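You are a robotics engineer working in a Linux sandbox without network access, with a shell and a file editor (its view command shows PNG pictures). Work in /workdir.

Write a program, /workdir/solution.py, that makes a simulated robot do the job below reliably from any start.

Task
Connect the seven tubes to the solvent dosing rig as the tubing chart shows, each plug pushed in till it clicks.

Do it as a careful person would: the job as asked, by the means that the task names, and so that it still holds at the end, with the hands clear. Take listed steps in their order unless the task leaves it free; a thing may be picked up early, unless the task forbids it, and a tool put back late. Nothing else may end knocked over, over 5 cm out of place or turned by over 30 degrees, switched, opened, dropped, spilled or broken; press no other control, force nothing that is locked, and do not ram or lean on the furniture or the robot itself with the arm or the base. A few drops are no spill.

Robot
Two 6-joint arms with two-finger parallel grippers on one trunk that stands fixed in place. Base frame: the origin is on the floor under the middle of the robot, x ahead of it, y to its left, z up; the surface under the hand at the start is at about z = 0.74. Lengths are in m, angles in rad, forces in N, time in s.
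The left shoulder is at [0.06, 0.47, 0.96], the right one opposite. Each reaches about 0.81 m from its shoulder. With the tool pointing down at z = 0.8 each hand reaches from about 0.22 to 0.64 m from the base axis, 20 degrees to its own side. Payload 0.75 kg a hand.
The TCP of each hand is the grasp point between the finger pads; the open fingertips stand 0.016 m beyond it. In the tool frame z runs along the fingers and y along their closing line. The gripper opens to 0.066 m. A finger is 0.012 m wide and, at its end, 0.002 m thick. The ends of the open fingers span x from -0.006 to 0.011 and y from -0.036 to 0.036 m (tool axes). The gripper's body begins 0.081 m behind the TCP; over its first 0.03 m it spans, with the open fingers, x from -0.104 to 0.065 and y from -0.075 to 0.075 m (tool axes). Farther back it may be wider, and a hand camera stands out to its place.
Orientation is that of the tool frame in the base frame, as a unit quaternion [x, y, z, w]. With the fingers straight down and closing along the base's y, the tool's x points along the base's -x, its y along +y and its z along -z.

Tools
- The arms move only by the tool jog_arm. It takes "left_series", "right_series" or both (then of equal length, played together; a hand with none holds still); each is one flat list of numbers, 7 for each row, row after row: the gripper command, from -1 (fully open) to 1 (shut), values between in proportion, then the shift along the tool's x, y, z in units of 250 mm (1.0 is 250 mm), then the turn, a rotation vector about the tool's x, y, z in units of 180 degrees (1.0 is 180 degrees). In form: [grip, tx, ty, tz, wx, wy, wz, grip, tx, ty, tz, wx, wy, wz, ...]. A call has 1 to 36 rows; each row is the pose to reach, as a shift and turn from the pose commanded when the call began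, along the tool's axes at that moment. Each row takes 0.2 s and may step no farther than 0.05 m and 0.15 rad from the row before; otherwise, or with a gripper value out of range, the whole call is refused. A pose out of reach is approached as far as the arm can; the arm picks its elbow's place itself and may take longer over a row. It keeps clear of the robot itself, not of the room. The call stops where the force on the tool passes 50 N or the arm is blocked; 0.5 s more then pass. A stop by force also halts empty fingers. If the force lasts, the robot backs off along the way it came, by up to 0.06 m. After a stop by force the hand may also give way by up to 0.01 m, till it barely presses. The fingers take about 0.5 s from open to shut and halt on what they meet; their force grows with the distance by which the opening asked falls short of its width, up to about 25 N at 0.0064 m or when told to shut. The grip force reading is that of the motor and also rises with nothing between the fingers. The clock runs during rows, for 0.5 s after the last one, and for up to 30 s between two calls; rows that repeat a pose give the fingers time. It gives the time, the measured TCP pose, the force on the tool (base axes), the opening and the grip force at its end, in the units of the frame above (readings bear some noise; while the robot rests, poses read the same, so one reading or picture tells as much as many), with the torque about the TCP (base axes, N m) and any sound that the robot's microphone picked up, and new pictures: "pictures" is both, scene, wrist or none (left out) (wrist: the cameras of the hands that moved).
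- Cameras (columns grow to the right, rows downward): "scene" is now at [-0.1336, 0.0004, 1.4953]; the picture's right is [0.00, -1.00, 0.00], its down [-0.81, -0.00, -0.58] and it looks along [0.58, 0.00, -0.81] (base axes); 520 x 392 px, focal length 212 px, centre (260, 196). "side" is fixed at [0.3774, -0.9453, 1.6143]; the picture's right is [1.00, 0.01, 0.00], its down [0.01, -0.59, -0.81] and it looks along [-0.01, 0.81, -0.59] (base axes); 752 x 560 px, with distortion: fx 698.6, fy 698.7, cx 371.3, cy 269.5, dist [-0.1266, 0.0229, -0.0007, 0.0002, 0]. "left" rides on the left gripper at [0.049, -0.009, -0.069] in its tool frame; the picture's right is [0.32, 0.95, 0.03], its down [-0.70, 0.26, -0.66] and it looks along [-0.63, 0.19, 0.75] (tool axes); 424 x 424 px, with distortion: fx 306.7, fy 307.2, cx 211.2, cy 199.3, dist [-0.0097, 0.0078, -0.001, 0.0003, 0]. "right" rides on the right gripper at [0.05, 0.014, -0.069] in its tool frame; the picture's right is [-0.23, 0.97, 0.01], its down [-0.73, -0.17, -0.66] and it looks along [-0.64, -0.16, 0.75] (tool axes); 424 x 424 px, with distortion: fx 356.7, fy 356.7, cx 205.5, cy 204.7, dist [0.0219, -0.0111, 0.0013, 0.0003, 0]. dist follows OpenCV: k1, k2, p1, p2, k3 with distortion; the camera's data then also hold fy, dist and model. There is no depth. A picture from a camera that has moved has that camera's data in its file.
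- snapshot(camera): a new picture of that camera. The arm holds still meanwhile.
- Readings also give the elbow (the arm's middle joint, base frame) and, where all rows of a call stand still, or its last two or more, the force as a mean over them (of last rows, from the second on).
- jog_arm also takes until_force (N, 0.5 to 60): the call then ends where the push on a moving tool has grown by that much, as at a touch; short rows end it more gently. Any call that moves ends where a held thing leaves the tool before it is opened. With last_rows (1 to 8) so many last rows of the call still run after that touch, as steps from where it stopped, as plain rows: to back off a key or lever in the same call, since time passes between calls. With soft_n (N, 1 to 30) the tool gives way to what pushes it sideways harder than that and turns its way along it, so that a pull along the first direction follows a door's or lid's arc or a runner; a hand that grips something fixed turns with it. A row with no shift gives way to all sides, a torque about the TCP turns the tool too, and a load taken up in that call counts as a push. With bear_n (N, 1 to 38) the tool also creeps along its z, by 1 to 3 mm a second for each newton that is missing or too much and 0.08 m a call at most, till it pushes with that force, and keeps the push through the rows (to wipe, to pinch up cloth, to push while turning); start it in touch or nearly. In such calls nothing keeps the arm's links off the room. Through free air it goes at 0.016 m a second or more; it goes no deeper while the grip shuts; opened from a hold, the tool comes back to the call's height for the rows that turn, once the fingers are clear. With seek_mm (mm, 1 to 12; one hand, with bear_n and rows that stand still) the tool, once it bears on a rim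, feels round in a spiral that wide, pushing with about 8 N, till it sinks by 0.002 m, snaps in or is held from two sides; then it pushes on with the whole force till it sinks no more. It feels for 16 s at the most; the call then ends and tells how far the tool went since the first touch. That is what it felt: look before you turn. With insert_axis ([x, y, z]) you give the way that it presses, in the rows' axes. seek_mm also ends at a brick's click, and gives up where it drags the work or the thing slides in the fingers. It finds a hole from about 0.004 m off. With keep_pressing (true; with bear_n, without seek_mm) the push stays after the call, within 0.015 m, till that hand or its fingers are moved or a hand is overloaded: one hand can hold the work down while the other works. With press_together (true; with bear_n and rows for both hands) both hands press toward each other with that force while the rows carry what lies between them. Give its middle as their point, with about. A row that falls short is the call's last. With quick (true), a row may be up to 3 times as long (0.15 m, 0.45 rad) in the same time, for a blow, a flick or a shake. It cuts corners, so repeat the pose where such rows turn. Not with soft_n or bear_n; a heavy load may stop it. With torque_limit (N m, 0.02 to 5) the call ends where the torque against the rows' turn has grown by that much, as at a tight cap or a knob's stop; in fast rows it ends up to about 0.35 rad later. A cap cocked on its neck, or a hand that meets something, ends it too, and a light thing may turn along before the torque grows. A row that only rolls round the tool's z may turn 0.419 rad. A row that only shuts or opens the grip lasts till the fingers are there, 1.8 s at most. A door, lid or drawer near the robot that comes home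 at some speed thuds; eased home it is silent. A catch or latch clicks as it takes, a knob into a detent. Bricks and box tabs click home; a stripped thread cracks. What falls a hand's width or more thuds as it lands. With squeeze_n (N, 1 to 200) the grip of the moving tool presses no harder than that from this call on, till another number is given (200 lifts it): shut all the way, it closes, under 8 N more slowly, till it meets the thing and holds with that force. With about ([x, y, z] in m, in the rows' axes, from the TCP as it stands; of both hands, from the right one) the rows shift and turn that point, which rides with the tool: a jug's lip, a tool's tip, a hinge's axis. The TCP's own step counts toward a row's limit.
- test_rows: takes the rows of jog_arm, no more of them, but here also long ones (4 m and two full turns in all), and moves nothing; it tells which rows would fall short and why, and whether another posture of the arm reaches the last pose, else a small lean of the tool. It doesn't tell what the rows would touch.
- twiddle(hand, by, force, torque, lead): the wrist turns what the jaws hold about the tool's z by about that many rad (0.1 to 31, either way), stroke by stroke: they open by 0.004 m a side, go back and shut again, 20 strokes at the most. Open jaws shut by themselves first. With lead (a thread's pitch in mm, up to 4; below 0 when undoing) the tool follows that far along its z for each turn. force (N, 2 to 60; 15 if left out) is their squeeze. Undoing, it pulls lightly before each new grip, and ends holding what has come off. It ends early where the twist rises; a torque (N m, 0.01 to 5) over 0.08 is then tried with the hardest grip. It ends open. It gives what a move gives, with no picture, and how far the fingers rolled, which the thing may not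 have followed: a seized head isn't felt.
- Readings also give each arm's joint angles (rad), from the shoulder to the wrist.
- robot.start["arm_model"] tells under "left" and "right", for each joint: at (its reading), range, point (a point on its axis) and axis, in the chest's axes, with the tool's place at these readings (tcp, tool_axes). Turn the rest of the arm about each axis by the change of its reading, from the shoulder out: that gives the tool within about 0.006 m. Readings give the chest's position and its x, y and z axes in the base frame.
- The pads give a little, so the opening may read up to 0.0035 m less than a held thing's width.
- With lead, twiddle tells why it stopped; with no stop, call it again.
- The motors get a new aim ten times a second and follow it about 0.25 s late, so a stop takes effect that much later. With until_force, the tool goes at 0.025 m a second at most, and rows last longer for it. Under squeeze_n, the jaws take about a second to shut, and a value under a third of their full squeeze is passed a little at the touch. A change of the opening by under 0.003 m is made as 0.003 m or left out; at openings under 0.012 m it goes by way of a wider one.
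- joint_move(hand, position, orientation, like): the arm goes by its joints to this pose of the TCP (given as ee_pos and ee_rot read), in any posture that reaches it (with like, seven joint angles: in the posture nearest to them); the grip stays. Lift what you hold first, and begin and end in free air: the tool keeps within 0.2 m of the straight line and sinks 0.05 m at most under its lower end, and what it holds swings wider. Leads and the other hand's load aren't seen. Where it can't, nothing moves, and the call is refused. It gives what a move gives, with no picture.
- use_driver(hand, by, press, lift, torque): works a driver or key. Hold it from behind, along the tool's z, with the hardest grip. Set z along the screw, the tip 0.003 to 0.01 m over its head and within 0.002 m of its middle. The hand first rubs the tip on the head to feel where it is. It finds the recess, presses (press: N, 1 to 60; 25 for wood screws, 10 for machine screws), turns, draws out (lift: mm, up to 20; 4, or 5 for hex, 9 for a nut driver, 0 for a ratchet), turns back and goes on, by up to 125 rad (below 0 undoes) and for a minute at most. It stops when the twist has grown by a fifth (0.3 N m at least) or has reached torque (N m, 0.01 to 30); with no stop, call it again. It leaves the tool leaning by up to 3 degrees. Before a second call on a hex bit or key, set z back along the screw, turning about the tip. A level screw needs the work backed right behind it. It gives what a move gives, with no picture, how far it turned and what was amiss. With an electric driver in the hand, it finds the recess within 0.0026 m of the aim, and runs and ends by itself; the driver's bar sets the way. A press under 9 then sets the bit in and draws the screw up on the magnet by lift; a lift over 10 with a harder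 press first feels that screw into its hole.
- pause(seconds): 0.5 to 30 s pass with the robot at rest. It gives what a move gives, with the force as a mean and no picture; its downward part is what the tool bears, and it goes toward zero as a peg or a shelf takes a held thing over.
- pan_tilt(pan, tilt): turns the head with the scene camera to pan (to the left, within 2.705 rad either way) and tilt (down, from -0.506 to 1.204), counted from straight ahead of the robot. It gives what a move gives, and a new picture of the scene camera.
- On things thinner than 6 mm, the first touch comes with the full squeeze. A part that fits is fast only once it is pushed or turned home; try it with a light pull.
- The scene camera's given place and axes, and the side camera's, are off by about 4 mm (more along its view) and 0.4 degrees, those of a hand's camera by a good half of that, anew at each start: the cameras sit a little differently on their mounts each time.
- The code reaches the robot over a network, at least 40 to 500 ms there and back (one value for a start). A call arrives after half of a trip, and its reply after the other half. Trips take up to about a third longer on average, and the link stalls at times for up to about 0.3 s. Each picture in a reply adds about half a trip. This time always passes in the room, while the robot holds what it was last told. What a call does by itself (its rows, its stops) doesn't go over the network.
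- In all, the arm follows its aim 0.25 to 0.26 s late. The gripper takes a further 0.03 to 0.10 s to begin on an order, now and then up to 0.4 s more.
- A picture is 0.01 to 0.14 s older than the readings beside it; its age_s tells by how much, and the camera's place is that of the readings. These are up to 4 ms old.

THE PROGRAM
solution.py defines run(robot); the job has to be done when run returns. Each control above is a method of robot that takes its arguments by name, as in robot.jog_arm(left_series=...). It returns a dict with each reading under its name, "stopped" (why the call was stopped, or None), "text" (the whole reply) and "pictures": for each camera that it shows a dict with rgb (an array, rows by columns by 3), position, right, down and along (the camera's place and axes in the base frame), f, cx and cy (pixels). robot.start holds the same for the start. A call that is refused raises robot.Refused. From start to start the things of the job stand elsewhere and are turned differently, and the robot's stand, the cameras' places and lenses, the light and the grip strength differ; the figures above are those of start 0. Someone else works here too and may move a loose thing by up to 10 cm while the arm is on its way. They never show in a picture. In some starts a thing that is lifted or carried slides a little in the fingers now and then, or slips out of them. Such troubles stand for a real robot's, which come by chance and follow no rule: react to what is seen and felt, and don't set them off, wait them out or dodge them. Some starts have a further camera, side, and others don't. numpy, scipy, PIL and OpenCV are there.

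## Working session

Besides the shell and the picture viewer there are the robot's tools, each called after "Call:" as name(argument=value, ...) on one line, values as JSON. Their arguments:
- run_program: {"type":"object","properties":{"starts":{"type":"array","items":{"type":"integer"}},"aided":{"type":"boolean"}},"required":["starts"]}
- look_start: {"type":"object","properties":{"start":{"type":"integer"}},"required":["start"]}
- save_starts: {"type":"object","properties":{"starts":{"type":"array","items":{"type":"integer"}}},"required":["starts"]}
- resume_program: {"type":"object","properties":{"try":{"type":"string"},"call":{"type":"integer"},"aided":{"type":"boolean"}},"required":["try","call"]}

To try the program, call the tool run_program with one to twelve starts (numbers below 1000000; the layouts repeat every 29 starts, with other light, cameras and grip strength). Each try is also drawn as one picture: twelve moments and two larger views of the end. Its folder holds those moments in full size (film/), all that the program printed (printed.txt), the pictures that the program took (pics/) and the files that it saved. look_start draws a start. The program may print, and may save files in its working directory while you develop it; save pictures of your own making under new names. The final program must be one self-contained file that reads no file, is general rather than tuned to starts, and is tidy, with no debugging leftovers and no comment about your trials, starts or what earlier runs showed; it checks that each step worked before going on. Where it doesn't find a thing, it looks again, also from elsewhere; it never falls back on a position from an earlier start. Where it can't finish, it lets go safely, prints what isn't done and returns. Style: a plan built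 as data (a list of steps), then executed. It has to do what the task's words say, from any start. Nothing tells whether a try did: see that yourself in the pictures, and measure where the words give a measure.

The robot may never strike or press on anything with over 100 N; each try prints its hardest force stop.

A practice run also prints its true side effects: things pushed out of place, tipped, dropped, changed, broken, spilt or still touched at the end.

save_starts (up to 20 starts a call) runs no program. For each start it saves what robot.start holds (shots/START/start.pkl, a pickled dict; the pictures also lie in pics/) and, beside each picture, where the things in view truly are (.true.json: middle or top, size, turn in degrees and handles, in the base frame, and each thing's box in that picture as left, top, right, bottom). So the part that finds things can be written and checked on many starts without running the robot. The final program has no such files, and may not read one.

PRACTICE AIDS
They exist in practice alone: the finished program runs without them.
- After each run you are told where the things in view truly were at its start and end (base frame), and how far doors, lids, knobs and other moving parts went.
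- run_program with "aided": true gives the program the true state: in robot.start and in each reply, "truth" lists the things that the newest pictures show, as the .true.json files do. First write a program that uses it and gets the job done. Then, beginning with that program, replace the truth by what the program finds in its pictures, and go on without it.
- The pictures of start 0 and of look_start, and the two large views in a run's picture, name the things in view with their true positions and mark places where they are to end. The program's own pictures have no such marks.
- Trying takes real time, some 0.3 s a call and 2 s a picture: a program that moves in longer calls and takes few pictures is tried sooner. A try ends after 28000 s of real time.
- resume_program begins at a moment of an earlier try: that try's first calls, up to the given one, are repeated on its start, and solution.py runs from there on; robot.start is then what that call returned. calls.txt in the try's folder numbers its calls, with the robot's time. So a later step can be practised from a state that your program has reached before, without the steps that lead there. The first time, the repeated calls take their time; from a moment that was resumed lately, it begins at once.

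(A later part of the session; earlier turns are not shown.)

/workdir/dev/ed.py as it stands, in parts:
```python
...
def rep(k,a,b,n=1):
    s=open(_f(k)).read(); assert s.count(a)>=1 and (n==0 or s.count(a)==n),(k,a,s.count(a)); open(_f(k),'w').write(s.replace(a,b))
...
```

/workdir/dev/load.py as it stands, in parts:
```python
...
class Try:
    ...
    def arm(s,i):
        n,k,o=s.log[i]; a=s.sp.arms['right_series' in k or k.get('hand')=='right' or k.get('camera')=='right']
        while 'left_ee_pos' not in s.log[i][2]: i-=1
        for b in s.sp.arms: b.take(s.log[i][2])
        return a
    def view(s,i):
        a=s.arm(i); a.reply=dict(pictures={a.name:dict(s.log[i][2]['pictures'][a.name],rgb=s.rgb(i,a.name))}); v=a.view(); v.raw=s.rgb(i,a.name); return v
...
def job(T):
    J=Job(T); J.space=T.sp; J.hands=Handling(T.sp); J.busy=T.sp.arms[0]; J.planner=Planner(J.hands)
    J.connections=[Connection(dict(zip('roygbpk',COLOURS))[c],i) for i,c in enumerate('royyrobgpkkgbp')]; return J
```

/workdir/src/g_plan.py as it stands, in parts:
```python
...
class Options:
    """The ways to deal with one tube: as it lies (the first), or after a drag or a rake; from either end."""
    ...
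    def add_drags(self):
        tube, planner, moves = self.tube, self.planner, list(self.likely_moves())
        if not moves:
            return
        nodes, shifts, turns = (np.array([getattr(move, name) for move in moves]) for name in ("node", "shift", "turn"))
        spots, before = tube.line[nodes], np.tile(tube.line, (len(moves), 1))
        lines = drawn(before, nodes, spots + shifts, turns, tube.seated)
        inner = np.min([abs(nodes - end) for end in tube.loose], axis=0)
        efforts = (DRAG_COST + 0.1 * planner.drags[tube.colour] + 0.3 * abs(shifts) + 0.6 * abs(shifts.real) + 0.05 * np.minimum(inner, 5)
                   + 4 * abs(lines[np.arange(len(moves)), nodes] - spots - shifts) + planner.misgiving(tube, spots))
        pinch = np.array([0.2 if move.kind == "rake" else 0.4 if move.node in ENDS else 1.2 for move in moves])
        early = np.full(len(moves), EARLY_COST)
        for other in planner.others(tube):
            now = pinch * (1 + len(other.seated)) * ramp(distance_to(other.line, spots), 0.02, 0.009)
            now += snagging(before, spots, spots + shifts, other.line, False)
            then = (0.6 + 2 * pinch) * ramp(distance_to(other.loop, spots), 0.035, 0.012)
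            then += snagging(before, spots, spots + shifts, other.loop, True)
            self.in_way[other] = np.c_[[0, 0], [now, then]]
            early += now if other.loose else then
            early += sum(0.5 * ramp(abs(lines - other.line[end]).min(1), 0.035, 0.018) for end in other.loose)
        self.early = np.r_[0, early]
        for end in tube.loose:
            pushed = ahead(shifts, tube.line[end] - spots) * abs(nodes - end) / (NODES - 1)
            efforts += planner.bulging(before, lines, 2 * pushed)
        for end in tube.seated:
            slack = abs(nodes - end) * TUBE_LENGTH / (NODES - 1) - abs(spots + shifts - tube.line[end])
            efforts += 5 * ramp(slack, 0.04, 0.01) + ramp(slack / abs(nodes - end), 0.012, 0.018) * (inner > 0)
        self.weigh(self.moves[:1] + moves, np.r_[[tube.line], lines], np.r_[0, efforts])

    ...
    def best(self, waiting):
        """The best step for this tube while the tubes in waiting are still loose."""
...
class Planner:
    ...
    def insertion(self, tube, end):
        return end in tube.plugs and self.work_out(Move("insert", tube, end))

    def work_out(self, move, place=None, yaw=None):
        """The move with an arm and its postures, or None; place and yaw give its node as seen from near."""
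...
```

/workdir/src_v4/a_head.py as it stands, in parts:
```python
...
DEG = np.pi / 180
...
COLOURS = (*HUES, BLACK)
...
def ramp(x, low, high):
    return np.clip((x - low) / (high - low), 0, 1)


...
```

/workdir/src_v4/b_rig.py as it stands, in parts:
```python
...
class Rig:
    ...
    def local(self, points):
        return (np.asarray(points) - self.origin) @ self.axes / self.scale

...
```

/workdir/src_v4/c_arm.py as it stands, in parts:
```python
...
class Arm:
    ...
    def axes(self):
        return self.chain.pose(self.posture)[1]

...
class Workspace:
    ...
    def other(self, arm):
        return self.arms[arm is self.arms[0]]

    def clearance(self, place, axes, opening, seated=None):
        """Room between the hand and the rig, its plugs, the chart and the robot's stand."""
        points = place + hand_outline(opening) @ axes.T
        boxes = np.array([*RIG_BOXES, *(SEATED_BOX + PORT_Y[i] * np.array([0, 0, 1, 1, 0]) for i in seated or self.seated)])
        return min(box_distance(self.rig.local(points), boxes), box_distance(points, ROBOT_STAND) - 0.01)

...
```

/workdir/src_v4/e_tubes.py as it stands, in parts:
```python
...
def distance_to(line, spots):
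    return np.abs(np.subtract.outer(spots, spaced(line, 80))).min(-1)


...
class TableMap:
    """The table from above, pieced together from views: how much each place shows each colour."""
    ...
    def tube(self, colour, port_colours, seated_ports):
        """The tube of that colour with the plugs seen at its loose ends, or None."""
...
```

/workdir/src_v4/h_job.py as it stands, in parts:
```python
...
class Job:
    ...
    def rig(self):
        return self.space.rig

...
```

```bash
cd /workdir && sed -n 85,112p runs/015_start22/out.txt | cut -c1-200; cat > dev/t.py <<'EOF'
exec(open('/workdir/dev/load.py').read())
T=Try('015_start22')
for i in range(200,210):
    n,k,o=T.log[i]; a=T.arm(i)
    rows=np.reshape(k.get(a.name+'_series',[]),(-1,7))
    print(i,a.name,len(rows),'loc',T.rig.local(a.place),'q',a.q,'F',o[a.name+'_wrist_force'],'T',o[a.name+'_wrist_torque'],o[a.name+'_finger_gap'],'clr',round(T.sp.clearance(a.place,a.axes,a.gap),3), 'z',a.axes[:,2],'x',a.axes[:,0])
    if i in(205,206,207): print(rows[:5])
EOF
python3 dev/t.py; grep -n "RIG_BOXES\|ROBOT_STAND\|SEATED_BOX" -A3 src/b_rig.py src/a_head.py | head -30; python3 dev/show.py 3 380 015_start22 193 194 196 206 208 209
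```

```text
[166 428.1]    !! jog_arm  snap
[166 428.1]  push 19 [8.3 0.9 0.8] [-15.4, 0.7, -2.4] 0.011
[167 429.1]  slack [8.6 0.  0.3]
[171 437.3] survey 0 2 red46 ora45 yel45 gre46 blu44 pur42 bla44 -0.312
[171 437.3] plan blu0:0.46 pur15:0.14 gre*15:0.59 yel*15:0.65 red*15:0.39 ora0:0.12
[171 437.3] MOVE insert blue tube to valve 4 left 0 (-0.084+0.086j) 0 0
[173 449.2] close blue [2.4 3.7 0. ] -1 match 0.89 crowd 1.0
[176 453.5] lowered [-1.   0.7  1.1] [-0.1  0.2  0. ] [-7.4, 3.2, 7.8]
[177 454.9] gripped blue table 1.0 mid [-0.1 -1.3 14.9] pitch 29.9 gap 0.0112 33.0
[179 461.5] held blue [ 0.6 -1. ] pitch 30.7 score 1.21 0.0112
[181 464.4]   lined [-3.8  0.   8.3]
[182 467.6]  probe [0. 9.] False [ 1.9 -0.2  8.4] [-9.8, 2.6, 1.0] 0.0112
[183 469.1]   lined [-4.2  1.8 -1. ]
[184 470.8]   lined [-4.4 -0.8 -0.2]
[185 472.2]   lined [-3.5  0.1  0.7]
[186 475.4]  probe [0. 0.] False [ 3.1 -0.5  0.3] [-6.5, 2.6, -0.3] 0.011
[187 477.8]  push 13 [ 4.7 -0.4  0.1] [-13.2, 2.2, -0.3] 0.011
[188 480.2]  push 19 [ 8.  -0.3  0.1] [-18.3, 1.8, -1.1] 0.011
[189 482.6]    !! jog_arm  snap
[189 482.6]  push 25 [ 9.9 -0.4 -0.1] [-26.3, 5.2, 3.8] 0.011
[190 483.6]  slack [ 9.6 -0.1  0.3]
[194 491.9] survey 0 2 red45 ora45 yel45 gre46 blu45 pur42 bla44 -0.312
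[194 491.9] plan pur15:0.10 gre*15:0.61 yel*!0:4.42 red*15:0.39 ora0:0.17
[194 491.9] MOVE drag yellow tube to valve 1 left 8 (-0.072+0.015j) (-0.09+0j) 0
[196 502.4] close yellow [-0.3  0.7 -4.4] None match None crowd 0.0
[199 506.0] lowered [ 2.3 -1.5  2.3] [ 0.4 -0.6 -0.1] [1.3, -1.5, 3.1]
[200 507.6] pinched 0.0022 1.3
[206 516.4]    !! jog_arm stopped in row 4 (left hand): the force on the tool passed its limit at 69 N (the readings are from after the stop); the commanded pose is now the measured one 
200 left 3 loc [-0.072  0.014 -0.025] q [-0.746  0.898  1.222  0.265  0.907 -0.97 ] F [0.1, -0.3, 1.2] T [0.02, 0.05, -0.04] 0.0022 clr 0.018 z [ 0.214  0.041 -0.976] x [-0.953 -0.209 -0.218]
201 left 2 loc [-0.075  0.017 -0.007] q [-0.746  0.862  1.223  0.257  0.962 -0.958] F [2.6, -1.2, -2.1] T [-0.01, -0.04, 0.02] 0.0022 clr 0.035 z [ 0.199  0.055 -0.978] x [-0.956 -0.209 -0.206]
202 left 6 loc [-0.137  0.026  0.01 ] q [-0.816  0.649  1.584  0.314  0.792 -1.121] F [16.9, -4.4, -1.1] T [0.02, -0.11, -0.06] 0.002 clr 0.09 z [ 0.234  0.032 -0.972] x [-0.943 -0.237 -0.235]
203 left 3 loc [-0.136  0.024 -0.013] q [-0.818  0.697  1.592  0.339  0.725 -1.154] F [12.8, -0.4, 5.8] T [0.04, -0.13, -0.07] 0.002 clr 0.079 z [ 0.246  0.024 -0.969] x [-0.94  -0.239 -0.244]
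204 left 2 loc [-0.134  0.023 -0.013] q [-0.818  0.698  1.592  0.342  0.712 -1.155] F [16.0, -2.9, 3.0] T [0.02, -0.17, -0.19] 0.019 clr 0.078 z [ 0.254  0.014 -0.967] x [-0.939 -0.238 -0.25 ]
205 left 5 loc [-0.13   0.024  0.05 ] q [-0.81   0.574  1.567  0.302  0.85  -1.089] F [7.2, -3.3, -5.2] T [-0.15, -0.19, -0.03] 0.0192 clr 0.115 z [ 0.258  0.012 -0.966] x [-0.938 -0.236 -0.253]
[[ 0.394 -0.078  0.008 -0.052  0.005 -0.008 -0.006]
 [ 0.394 -0.156  0.02  -0.105  0.01  -0.016 -0.011]
 [ 0.394 -0.173  0.024 -0.174  0.01  -0.016 -0.012]
 [ 0.394 -0.189  0.028 -0.242  0.01  -0.016 -0.012]
 [ 0.394 -0.206  0.031 -0.31   0.009 -0.016 -0.013]]
206 left 17 loc [-0.123  0.011  0.087] q [-0.801  0.496  1.575  0.239  0.801 -0.768] F [8.0, -6.4, -7.3] T [-0.45, -0.3, -0.35] 0.06 clr 0.121 z [ 0.298 -0.099 -0.949] x [-0.953  0.017 -0.301]
[[-1.    -0.023  0.103 -0.061 -0.003  0.01   0.036]
 [-1.    -0.046  0.207 -0.123 -0.006  0.021  0.072]
 [-1.    -0.069  0.31  -0.185 -0.008  0.031  0.108]
 [-1.    -0.092  0.413 -0.248 -0.011  0.042  0.144]
 [-1.    -0.115  0.516 -0.31  -0.014  0.052  0.18 ]]
207 left 13 loc [-0.129  0.014  0.099] q [-0.778  0.461  1.583  0.147  0.831 -0.469] F [2.1, -0.8, 0.0] T [-0.03, 0.03, 0.0] 0.066 clr 0.124 z [ 0.253 -0.133 -0.958] x [-0.933  0.229 -0.278]
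[[-1.     0.002  0.131 -0.088 -0.003  0.017  0.033]
 [-1.     0.005  0.263 -0.176 -0.005  0.035  0.065]
 [-1.     0.007  0.393 -0.264 -0.008  0.052  0.097]
 [-1.     0.01   0.524 -0.353 -0.01   0.07   0.13 ]
 [-1.     0.013  0.654 -0.443 -0.013  0.088  0.162]]
208 left 15 loc [-0.207  0.425  0.32 ] q [ 0.017 -0.171  1.683  0.398  1.514  1.972] F [0.4, -0.7, -1.7] T [0.01, -0.01, 0.04] 0.066 clr 0.292 z [ 0.108  0.351 -0.93 ] x [0.243 0.898 0.367]
209 right 9 loc [-0.225 -0.37   0.317] q [ 0.889  0.091  1.398 -0.374  1.923 -0.899] F [-2.9, -2.2, -2.5] T [0.06, -0.01, 0.02] 0.0658 clr 0.262 z [ 0.065 -0.368 -0.928] x [ 0.151 -0.915  0.373]
src/b_rig.py:117:RIG_BOXES = np.array([(0, 70, 159, 332, 79), (0, 70, -332, -80, 79), (0, 70, -80, 159, 35),
src/b_rig.py-118-                      (14, 70, 159, 332, 97), (12, 70, -332, -80, 97), (22, 70, -80, 159, 66),
src/b_rig.py-119-                      (0, 80, -352, 352, -39), (110, 600, -260, 260, 120), (170, 600, -260, 260, 330)]) * MM
src/b_rig.py:120:SEATED_BOX = np.array([-36, 0, -7, 7, 7]) * MM
src/b_rig.py:121:ROBOT_STAND = np.array([(-0.5, 0.175, -0.63, 0.63, 0.832)])
```

View /workdir/v/a.png

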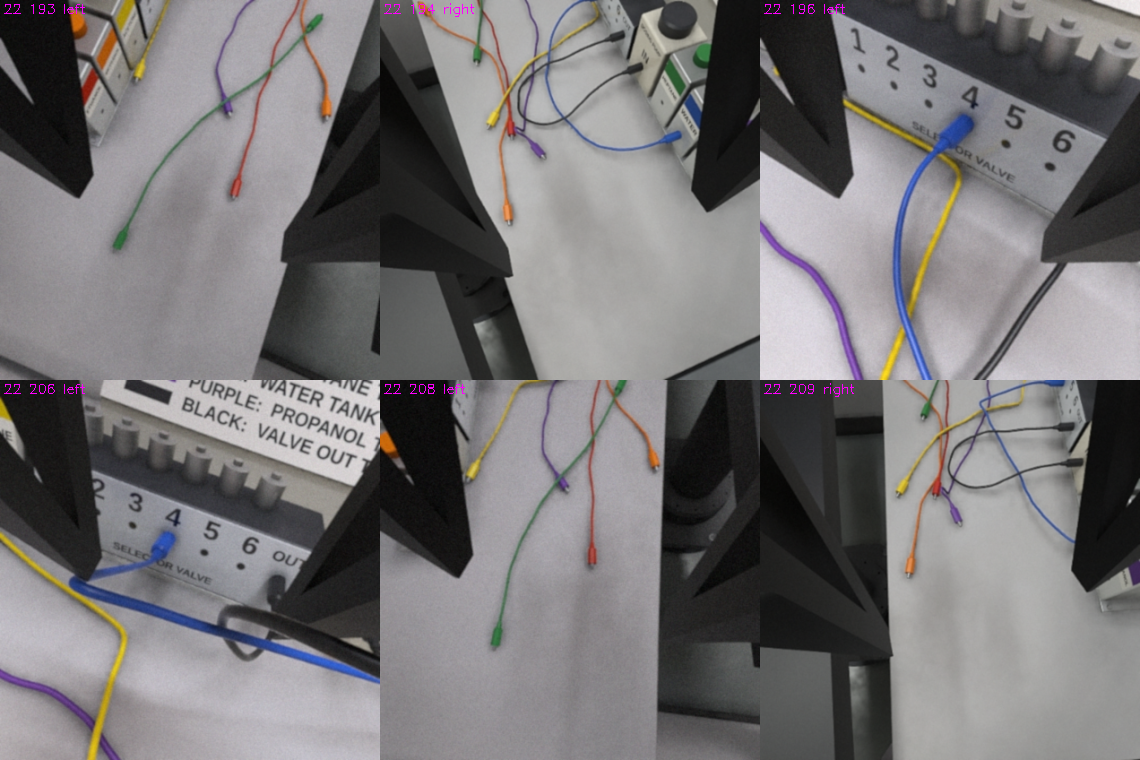

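```bash
cd /workdir && grep -n "plan\|MOVE" runs/015_start22/out.txt | cut -c1-150 | head -40; python3 dev/replan.py 3 015_start22 26 39 53 136 171 194 209 252 316 >/dev/null
```

```text
6:[26 64.0] plan bla0:0.38 blu*0:0.33 pur0:0.10 gre*15:2.02 yel*15:2.44 red*15:0.37 ora*0:0.37
7:[26 64.0] MOVE drag green tube to valve 5 left 1 (-0.246+0.126j) (0.15+0.3j) 11
12:[39 110.2] plan bla0:0.37 pur15:0.06 gre*15:0.50 blu*0:0.52 yel*15:2.44 ora*0:0.41 red*15:0.36
13:[39 110.2] MOVE drag yellow tube to valve 1 right 15 (-0.107-0.101j) (-0.14+0j) 29
18:[53 140.2] plan bla*0:0.42 gre*15:0.66 blu*0:0.47 pur0:0.36 yel*15:0.60 red*15:0.39 ora*0:0.37
19:[53 140.2] MOVE drag black tube to pump IN right 15 (-0.109-0.228j) (-0.04-0.18j) 6
24:[66 175.8] plan bla*0:0.48 pur15:0.08 gre*15:0.58 blu*0:0.58 yel*15:0.65 red*15:0.39 ora*0:0.37
25:[66 175.8] MOVE drag black tube to pump IN right 14 (-0.151-0.375j) (-0.04-0.06j) -2
30:[82 222.8] plan bla*0:0.63 blu*15:0.44 pur15:0.14 gre*15:0.58 yel*15:0.65 ora*0:0.41 red*15:0.36
31:[82 222.8] MOVE drag black tube to valve OUT left 2 (-0.138-0.072j) (0.04+0j) 2
36:[94 250.7] plan bla0:0.04 blu*0:0.44 pur15:0.15 gre*15:0.60 yel*15:0.65 red*15:0.39 ora*0:0.37
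37:[94 250.7] MOVE insert black tube to valve OUT left 0 (-0.09-0.014j) 0 0
51:[114 302.1] plan bla15:0.00 blu*0:0.46 pur15:0.15 gre*15:0.58 yel*15:0.60 red*15:0.39 ora*0:0.37
52:[114 302.1] MOVE insert black tube to pump IN right 15 (-0.184-0.42j) 0 0
68:[136 358.4] plan blu*15:0.44 pur15:0.14 gre*15:0.58 yel*15:0.60 red*15:0.39 ora0:0.12
69:[136 358.4] MOVE drag blue tube to tank 5 right 15 (-0.064-0.322j) (-0.04-0.06j) 7
74:[149 384.0] plan blu15:0.11 pur15:0.14 gre*15:0.63 yel*15:0.65 red*15:0.39 ora0:0.12
75:[149 384.0] MOVE insert blue tube to tank 5 right 15 (-0.109-0.381j) 0 0
89:[171 437.3] plan blu0:0.46 pur15:0.14 gre*15:0.59 yel*15:0.65 red*15:0.39 ora0:0.12
90:[171 437.3] MOVE insert blue tube to valve 4 left 0 (-0.084+0.086j) 0 0
107:[194 491.9] plan pur15:0.10 gre*15:0.61 yel*!0:4.42 red*15:0.39 ora0:0.17
108:[194 491.9] MOVE drag yellow tube to valve 1 left 8 (-0.072+0.015j) (-0.09+0j) 0
117:[209 523.9] plan pur*0:0.40 gre*15:0.54 red*15:0.39 yel*0:2.07 ora*0:0.37
118:[209 523.9] MOVE drag yellow tube to valve 1 left 12 (-0.232-0.04j) (-0.02+0j) 39
123:[223 561.0] plan gre*15:0.71 yel*15:0.82 pur15:0.08 red*15:0.39 ora*0:0.37
124:[223 561.0] MOVE drag green tube to tank 4 left 15 (-0.237+0.035j) (-0.02-0.3j) 27
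129:[237 593.4] plan pur*0:0.37 gre15:0.16 yel*15:0.82 red*15:0.39 ora*0:0.37
130:[237 593.4] MOVE drag purple tube to tank 6 right 15 (-0.203-0.173j) -0.24j -23
135:[252 634.5] plan gre15:0.07 pur15:0.11 ora*15:0.43 yel*0:1.09 red0:0.06
136:[252 634.5] MOVE drag yellow tube to tank 3 left 3 (-0.057+0.126j) (-0.14+0.12j) 23
141:[265 666.3] plan gre15:0.07 yel15:0.75 red*15:0.39 ora0:0.25 pur0:0.05
142:[265 666.3] MOVE insert green tube to tank 4 right 15 (-0.244-0.254j) 0 0
163:[292 729.6] plan gre0:0.25 ora*0:0.41 yel*15:0.90 red*15:0.36 pur0:0.05
164:[292 729.6] MOVE insert green tube to valve 5 left 0 (-0.138+0.16j) 0 0
181:[316 783.2] plan yel*15:0.82 red*15:0.39 ora*0:0.37 pur0:0.05
182:[316 783.2] MOVE drag yellow tube to tank 3 left 0 (-0.157+0.242j) (0.04+0.24j) 0
187:[330 821.7] plan yel15:0.29 ora*0:0.41 red*15:0.35 pur15:0.10
188:[330 821.7] MOVE insert yellow tube to valve 1 left 15 (-0.157+0.071j) 0 0
203:[353 876.0] plan yel0:0.00 pur*15:0.85 ora*0:0.41 red*15:0.35
204:[353 876.0] MOVE insert yellow tube to tank 3 left 0 (-0.118+0.487j) 0 0
```

View /workdir/v/a.png

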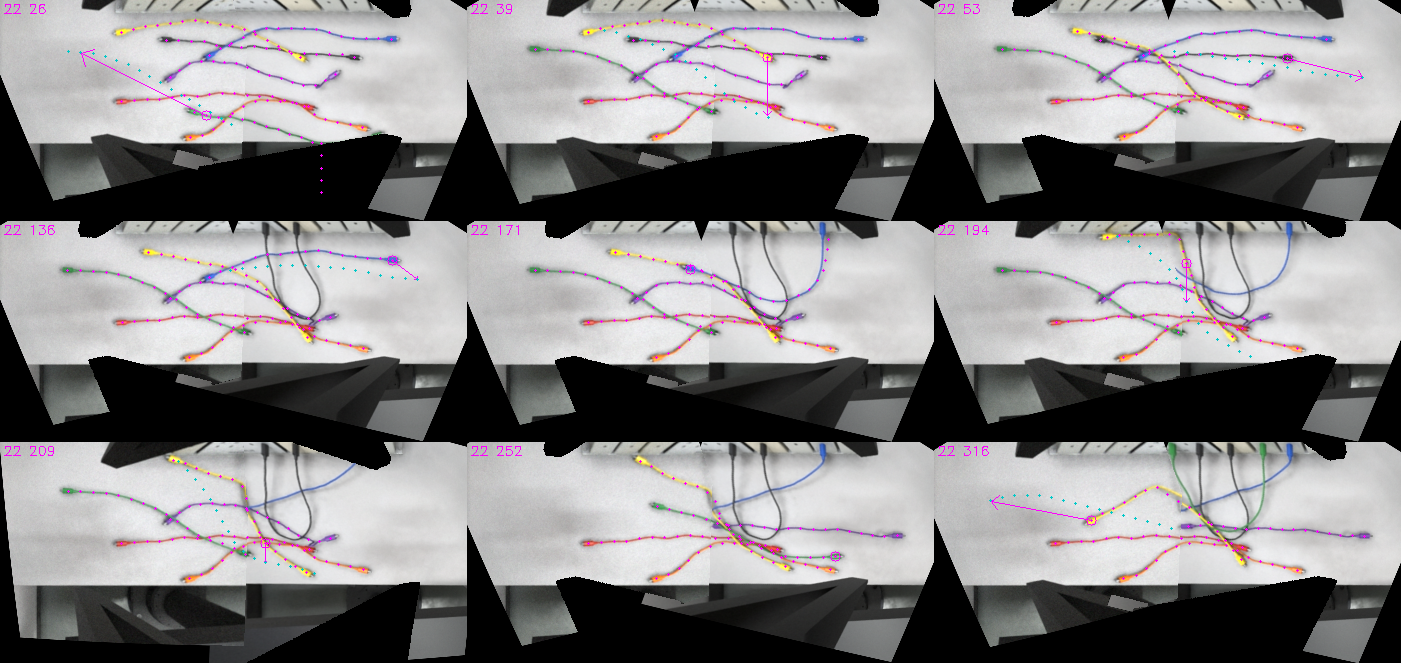

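```bash
cd /workdir && cat > dev/opts.py <<'EOF'
exec(open('/workdir/dev/load.py').read())
T=Try(sys.argv[1]); i=int(sys.argv[2]); n=[n for n in T.notes if n[0]==i and n[1]=='survey'][0][2]
V=[T.view(k) for k in sorted({k for k,c in T.file if k<=i and c!='scene'})[-n['views']:]]
J=job(T); T.sp.seated=set(n['seated']); M=TableMap(T.rig,V,[float(l.split()[-1]) for l in T.out if "survey" in l]); tubes=[t for t in (M.tube(c,J.port_colours,T.sp.seated) for c in COLOURS) if t]
P=J.planner; P.tubes,P.edge=tubes,M.edge
t=[t for t in tubes if t.colour==sys.argv[3]][0]; print(np.round(t.line,3),list(t.plugs))
for o in tubes:
    if not o.loose: print(o.colour,np.round(distance_to(o.line,t.line),3))
O=Options(P,t); O.add_drags(); W=frozenset(x for x in tubes if x.loose and x is not t); bad=Counter(); k=0
for _ in range(400):
    s=O.best(W); m=O.moves[s.option]; ok=P.work_out(m) if s.option else P.insertion(t,s.end)
    if ok:
        print(round(s.cost,2),m.kind,m.node,np.round(m.shift,2),round(m.turn/DEG),'end',s.end,'own',O.own[s.option],'early',O.early[s.option].round(2),dict(bad)); bad=Counter(); k+=1
        if k>=int(sys.argv[4]): break
    else: bad[m.kind[0],m.node]+=1
    O.own[s.option]=np.inf
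EOF
time python3 dev/opts.py 015_start22 194 yellow 12
```

```text
[-0.008+0.205j -0.003+0.176j -0.002+0.146j -0.002+0.116j -0.002+0.086j -0.   +0.056j -0.014+0.032j -0.042+0.022j -0.072+0.015j -0.099+0.003j -0.128-0.005j -0.156-0.015j -0.18 -0.033j -0.203-0.052j
 -0.225-0.073j -0.246-0.094j] [0, 15]
blue [0.162 0.134 0.105 0.076 0.046 0.019 0.009 0.024 0.023 0.009 0.013 0.033 0.048 0.063 0.083 0.102]
black [0.251 0.223 0.194 0.164 0.135 0.106 0.079 0.064 0.053 0.038 0.026 0.02  0.015 0.018 0.028 0.047]
4.11 drag 8 (-0.14+0j) 0 end 0 own [1.942 4.053] early 2.13 {('d', 7): 2}
4.17 drag 8 (-0.09+0j) 0 end 0 own [1.887 3.955] early 2.03 {('r', 6): 1}
4.4 drag 8 (-0.14+0j) 72 end 0 own [2.205 5.142] early 2.44 {}
4.68 drag 15 (-0.01-0.12j) 44 end 0 own [1.311 2.773] early 1.09 {}
4.89 drag 15 -0.12j 44 end 0 own [1.301 2.105] early 1.11 {}
4.9 rake 7 -0.06 0 end 0 own [1.762 3.66 ] early 0.96 {}
4.96 drag 12 (-0.08+0j) 52 end 0 own [1.483 2.388] early 3.94 {}
5.01 drag 15 (-0.01-0.06j) 44 end 0 own [1.3   2.502] early 0.93 {}
5.12 drag 15 (-0.01-0.18j) 44 end 0 own [1.34  3.158] early 1.64 {}
5.2 drag 8 (-0.14+0.06j) 72 end 0 own [1.64  3.039] early 3.82 {}
5.29 drag 8 (-0.14+0.06j) 0 end 0 own [1.639 2.892] early 4.05 {}
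5.33 drag 15 0j 44 end 15 own [1.57  2.112] early 0.25 {}
real	0m4.432s
user	0m4.506s
sys	0m0.127s
```

```bash
cd /workdir && python3 - <<'EOF'
exec(open('dev/ed.py').read())
rep('g',"ramp(distance_to(other.loop, spots), 0.035, 0.012)","ramp(distance_to(other.loop, spots) - 0.008 * pinch, 0.032, 0.01)")
EOF
cat src/a_head.py src/b_rig.py
```

```text
"""Connect the seven tubes to the solvent dosing rig as its tubing chart shows.

The rig's labels and ports serve to calibrate both arms, the chart gives the
plan, and every plug is then found, picked, eased into its port and pushed till
it clicks.  Lengths are in m, angles in rad, forces in N, places in the base frame.
"""
from collections import Counter
from contextlib import suppress
from dataclasses import dataclass
from functools import cache, cached_property, reduce
from itertools import combinations, product

import cv2
import numpy as np
from scipy import ndimage
from scipy.optimize import least_squares
from scipy.signal import find_peaks
from scipy.sparse import csr_matrix
from scipy.sparse.csgraph import dijkstra
from scipy.spatial.transform import Rotation

MM = 1e-3
DEG = np.pi / 180
UP = np.array([0.0, 0.0, 1.0])
TABLE_GUESS = 0.74

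HUES = {"red": (-18, 12), "orange": (14, 38), "yellow": (41, 72),
        "green": (90, 165), "blue": (195, 240), "purple": (250, 300)}
BLACK = "black"
COLOURS = (*HUES, BLACK)


# ------------------------------------------------------------------ geometry

def rot_y(a):
    c, s = np.cos(a), np.sin(a)
    return np.array([[c, 0, s], [0, 1, 0], [-s, 0, c]])


def rot_z(a):
    c, s = np.cos(a), np.sin(a)
    return np.array([[c, -s, 0], [s, c, 0], [0, 0, 1]])


def turn(vector):
    return cv2.Rodrigues(np.asarray(vector, float))[0]


def turn_vector(matrix):
    return Rotation.from_matrix(matrix).as_rotvec()


def unit(v):
    return v / np.linalg.norm(v)


def wrap(a):
    return (a + np.pi) % (2 * np.pi) - np.pi


def heading(yaw):
    return np.array([np.cos(yaw), np.sin(yaw), 0.0])


def tool_axes(yaw, pitch, roll=0.0):
    """Fingers down, swung forward along yaw by pitch, then rolled about that heading."""
    return turn(roll * heading(yaw)) @ rot_z(yaw) @ rot_y(np.pi - pitch)


class Chain:
    """Closed-form kinematics of one arm, with the mirrored joints' signs folded in."""

    JOINTS = [0, 1, 3, 4, 5, 6]

    def __init__(self, model, chest):
        point = np.array(model["point"])
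        side = np.sign(model["axis"][0][2])
        upper = point[3] - point[1]
        self.sign = np.array([side, 1, 1, side, 1, side])
        self.range = np.array(model["range"])[self.JOINTS]
        self.shoulder = point[1] + np.round(chest, 3)
        self.upper = np.linalg.norm(upper)
        self.fore = np.linalg.norm(point[5] - point[3])
        self.tool = np.linalg.norm(model["tcp"] - point[5])
        self.crook = np.arctan2(upper @ heading(side * model["at"][0]), upper[2]) - model["at"][1]

    def from_reading(self, angles):
        return np.array(angles)[self.JOINTS] * self.sign

    def to_reading(self, q):
        return np.insert(q * self.sign, 2, 0.0).tolist()

    def elbow_and_wrist(self, q):
        out, a, b = heading(q[0]), q[1] + self.crook, q[1] + q[2]
        elbow = self.shoulder + self.upper * (out * np.sin(a) + UP * np.cos(a))
        return elbow, elbow + self.fore * (out * np.sin(b) + UP * np.cos(b))

    def pose(self, q):
        axes = rot_z(q[0]) @ rot_y(q[1] + q[2]) @ rot_z(q[3]) @ rot_y(q[4]) @ rot_z(q[5])
        return self.elbow_and_wrist(q)[1] + self.tool * axes[:, 2], axes

    def joints(self, place, axes):
        """Elbow-up, wrist-down joint angles for a tool pose, or None if it is too far."""
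        w = place - self.tool * axes[:, 2] - self.shoulder
        cosine = (w @ w - self.upper ** 2 - self.fore ** 2) / (2 * self.upper * self.fore)
        if abs(cosine) > 1:
            return None
        bend, swing = np.arccos(cosine), np.arctan2(w[1], w[0])
        lean = (np.arctan2(np.hypot(w[0], w[1]), w[2])
                - np.arctan2(self.fore * np.sin(bend), self.upper + self.fore * cosine))
        m = (rot_z(swing) @ rot_y(lean + bend)).T @ axes
        return np.array([swing, lean - self.crook, bend + self.crook, np.arctan2(m[1, 2], m[0, 2]),
                         np.arccos(np.clip(m[2, 2], -1, 1)), np.arctan2(m[2, 1], -m[2, 0])])

    def levers(self, q):
        """Motion of the TCP for a unit turn of each joint (6 x 3)."""
        place, axes = self.pose(q)
        elbow, wrist = self.elbow_and_wrist(q)
        fore = rot_z(q[0]) @ rot_y(q[1] + q[2])
        pivots = [self.shoulder, self.shoulder, elbow, wrist, wrist, wrist]
        about = [UP, fore[:, 1], fore[:, 1], fore[:, 2], (fore @ rot_z(q[3]))[:, 1], axes[:, 2]]
        return np.cross(about, place - np.array(pivots))

    def ease(self, q):
        """How far a posture is from joint limits, a straight elbow and a straight wrist."""
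        if q is None:
            return -1.0
        return min((q - self.range[:, 0]).min(), (self.range[:, 1] - q).min(),
                   q[2] - self.crook - 0.25, q[4] - 0.12)


# ------------------------------------------------------------------- pictures

def ramp(x, low, high):
    return np.clip((x - low) / (high - low), 0, 1)


def hue_share(hue, colour):
    low, high = HUES[colour]
    away = np.abs((hue - (low + high) / 2 + 180) % 360 - 180) - (high - low) / 2
    return ramp(away, 2.5, -0.5)


class Picture:
    """A white-balanced picture with its camera's lens and pose."""

    def __init__(self, data):
        self.place = np.array(data["position"], float)
        self.axes = np.column_stack([data["right"], data["down"], data["along"]])
        self.focal = np.array([data["f"], data.get("fy", data["f"])])
        self.centre = np.array([data["cx"], data["cy"]])
        self.dist = data.get("dist", np.zeros(5))
        rgb = np.asarray(data["rgb"], np.float32)
        pixels = cv2.blur(rgb, (3, 3))[::3, ::3].reshape(-1, 3)
        lit = pixels[(pixels.max(1) < 245) & (pixels.min(1) > 70)]
        cast = np.median(lit / lit.mean(1, keepdims=True), axis=0) if len(lit) > 50 else 1.0
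        balanced = np.minimum(rgb / cast, 255 / np.max(cast)) / 255
        self.rgb = cv2.GaussianBlur(balanced.astype(np.float32), (0, 0), 0.5)
        self.grey = self.rgb.mean(-1)
        self.hue, self.saturation, self.value = cv2.split(cv2.cvtColor(self.rgb, cv2.COLOR_RGB2HSV))
        self.chroma = self.saturation * self.value

    def project(self, points, pose=None):
        """Pixels of points; those far outside the view are put far outside the picture."""
        place, axes = pose or (self.place, self.axes)
        local = (np.asarray(points) - place) @ axes
        depth = np.maximum(local[..., 2], 1e-4)
        x, y = np.clip(local[..., 0] / depth, -1.6, 1.6), np.clip(local[..., 1] / depth, -1.6, 1.6)
        k1, k2, p1, p2, k3 = self.dist
        r2 = np.minimum(x * x + y * y, 1.5)
        radial = 1 + r2 * (k1 + r2 * (k2 + r2 * k3))
        bent = np.stack([x * radial + 2 * p1 * x * y + p2 * (r2 + 2 * x * x),
                         y * radial + p1 * (r2 + 2 * y * y) + 2 * p2 * x * y], -1)
        return bent * self.focal + self.centre

    def sample(self, layer, points, outside=0.0):
        """Values of an image layer at a two-dimensional array of points."""
        pixels = np.concatenate([np.float32(self.project(part)) for part in np.array_split(points, 1 + points.size // 90000)])
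        return cv2.remap(layer, pixels, None, cv2.INTER_LINEAR, borderMode=cv2.BORDER_CONSTANT, borderValue=outside)


# ------------------------------------------------------------------------ rig

PORT_Y = np.array([303, 245, 187, 131, 101, 71, 41, 11, -19, -49, -116.5, -187.5, -245.5, -303.5]) * MM
TANK_PORTS = (0, 1, 2, 11, 12, 13)
VALVE_PORTS = (3, 4, 5, 6, 7, 8)
OUT_PORT, PUMP_PORT = 9, 10
HOLE_RADIUS = 3.15 * MM
LABEL_HEIGHT, LABEL_SIZE = 57.7 * MM, (46.8 * MM, 23.5 * MM)
PORT_OVER_TABLE = 44 * MM
RIG_MARKS = np.array([(0, y, 0) for y in PORT_Y] + [(0, PORT_Y[i], LABEL_HEIGHT) for i in TANK_PORTS])


class Rig:
    """Pose and size of the rig.  Its own axes run into its face, to the left and up."""

    def __init__(self, state):
        self.state = np.array(state, float)
        self.origin, self.yaw, self.scale = self.state[:3], self.state[3], self.state[4]
        self.axes = rot_z(self.yaw)
        self.inward, self.left = self.axes[:, 0], self.axes[:, 1]
        self.table = self.origin[2] - PORT_OVER_TABLE * self.scale

    def at(self, local):
        return self.origin + self.scale * np.asarray(local) @ self.axes.T

    def local(self, points):
        return (np.asarray(points) - self.origin) @ self.axes / self.scale

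    def port(self, index):
        return self.at(RIG_MARKS[index])


def tank_pattern():
    """Points on the tanks, weighted up where they are coloured and down where they are plain."""
    spots = [(0, y, z, 1) for y in (-17, 0, 17) for z in (51, 64)] + [(35, 0, 92, 2)]
    spots += [(0, y, z, -0.5) for y in (-17, 0, 17) for z in (30, 10, -15)]
    spots += [(0, y, 58, -0.5) for y in (-29, 29)] + [(8, y, 78, -0.5) for y in (-20, 20)]
    spots = np.array(spots, float)
    points = np.concatenate([spots[:, :3] * MM + (0, PORT_Y[i], 0) for i in TANK_PORTS])
    return points, np.tile(spots[:, 3], len(TANK_PORTS)) / 8


def colourfulness(picture):
    return ramp(picture.chroma / (picture.value + 0.1), 0.1, 0.35)


def spot_rig(picture):
    """Rough pose of the rig in a picture from the head, and about how many tanks matched."""
    points, weights = tank_pattern()
    layer = colourfulness(picture)
    state = np.array([0.55, 0.0, TABLE_GUESS + PORT_OVER_TABLE, 0.0, 1.0])
    for (reach_x, reach_y), step, yaws, scales in (((0.2, 0.35), 0.01, np.arange(-0.44, 0.45, 0.04), [1.0]),
                                                   ((0.021, 0.021), 0.003, np.arange(-0.05, 0.051, 0.01),
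                                                    np.arange(0.92, 1.09, 0.02))):
        shifts = np.array(list(product(np.arange(-reach_x, reach_x, step), np.arange(-reach_y, reach_y, step), [0])))
        found = []
        for yaw, scale in product(state[3] + yaws, scales):
            scores = picture.sample(layer, Rig([*state[:3], yaw, scale]).at(points) + shifts[:, None]) @ weights
            found.append((scores.max(), *(state[:3] + shifts[scores.argmax()]), yaw, scale))
        score, *state = max(found)
        state = np.array(state)
    return Rig(state), score


def lock_on(picture, rig):
    """Turn a hand picture's camera till the tanks lie where the rig's pose puts them."""
    points, weights = tank_pattern()
    layer = colourfulness(picture)
    for reach, step in ((9 * DEG, 1 * DEG), (1.5 * DEG, 0.25 * DEG)):
        turns = Rotation.from_rotvec(list(product(np.arange(-reach, reach + step / 2, step), repeat=3))).as_matrix()
        scores = picture.sample(layer, picture.place + (rig.at(points) - picture.place) @ turns) @ weights
        picture.axes = turns[scores.argmax()] @ picture.axes
    return scores.max()


def square_grid(reach, step):
    ticks = np.arange(-round(reach / step), round(reach / step) + 1) * step
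    return np.meshgrid(ticks, ticks, indexing="ij")


def best_match(patch, template):
    """Index of the patch cell under the template's middle where it fits best, and how well."""
    fit = cv2.matchTemplate(patch, cv2.GaussianBlur(template.astype(np.float32), (0, 0), 2.5), cv2.TM_CCOEFF_NORMED)
    corner = np.unravel_index(fit.argmax(), fit.shape)
    inside = all(0 < c < n - 1 for c, n in zip(corner, fit.shape))
    return tuple(c + n // 2 for c, n in zip(corner, template.shape)), fit.max() * inside


def find_mark(picture, rig, index, slack):
    """Pixel of a port's hole or a tank's label, or None."""
    ray = rig.at(RIG_MARKS[index]) - picture.place
    if unit(ray) @ rig.inward < 0.4 or unit(ray) @ picture.axes[:, 2] < 0.75 or np.linalg.norm(ray) > 0.45:
        return None
    if index < len(PORT_Y):
        step, reach, layer = 0.2 * MM, 6.4 * MM, picture.grey
        template = np.hypot(*square_grid(reach, step)) > HOLE_RADIUS
    else:
        step, reach, layer = 0.4 * MM, 28 * MM, picture.chroma
        y, z = square_grid(reach, step)
        template = ((abs(y) < LABEL_SIZE[0] / 2) & (abs(z) < LABEL_SIZE[1] / 2))[:, 30:-30]
    y, z = square_grid(reach + slack, step)
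    points = rig.at(RIG_MARKS[index] + np.stack([0 * y, y, z], -1))
    cell, fit = best_match(picture.sample(layer, points), template)
    return picture.project(points[cell]) if fit > (0.85 if index < len(PORT_Y) else 0.93) else None


def box_distance(points, boxes):
    """Least distance from points to boxes (x0, x1, y0, y1, top) that stand on the ground."""
    p = points[:, None]
    gaps = np.stack([np.maximum(boxes[:, 0] - p[..., 0], p[..., 0] - boxes[:, 1]),
                     np.maximum(boxes[:, 2] - p[..., 1], p[..., 1] - boxes[:, 3]), p[..., 2] - boxes[:, 4]])
    return (np.linalg.norm(np.maximum(gaps, 0), axis=0) + np.minimum(gaps.max(0), 0)).min()


RIG_BOXES = np.array([(0, 70, 159, 332, 79), (0, 70, -332, -80, 79), (0, 70, -80, 159, 35),
                      (14, 70, 159, 332, 97), (12, 70, -332, -80, 97), (22, 70, -80, 159, 66),
                      (0, 80, -352, 352, -39), (110, 600, -260, 260, 120), (170, 600, -260, 260, 330)]) * MM
SEATED_BOX = np.array([-36, 0, -7, 7, 7]) * MM
ROBOT_STAND = np.array([(-0.5, 0.175, -0.63, 0.63, 0.832)])
```

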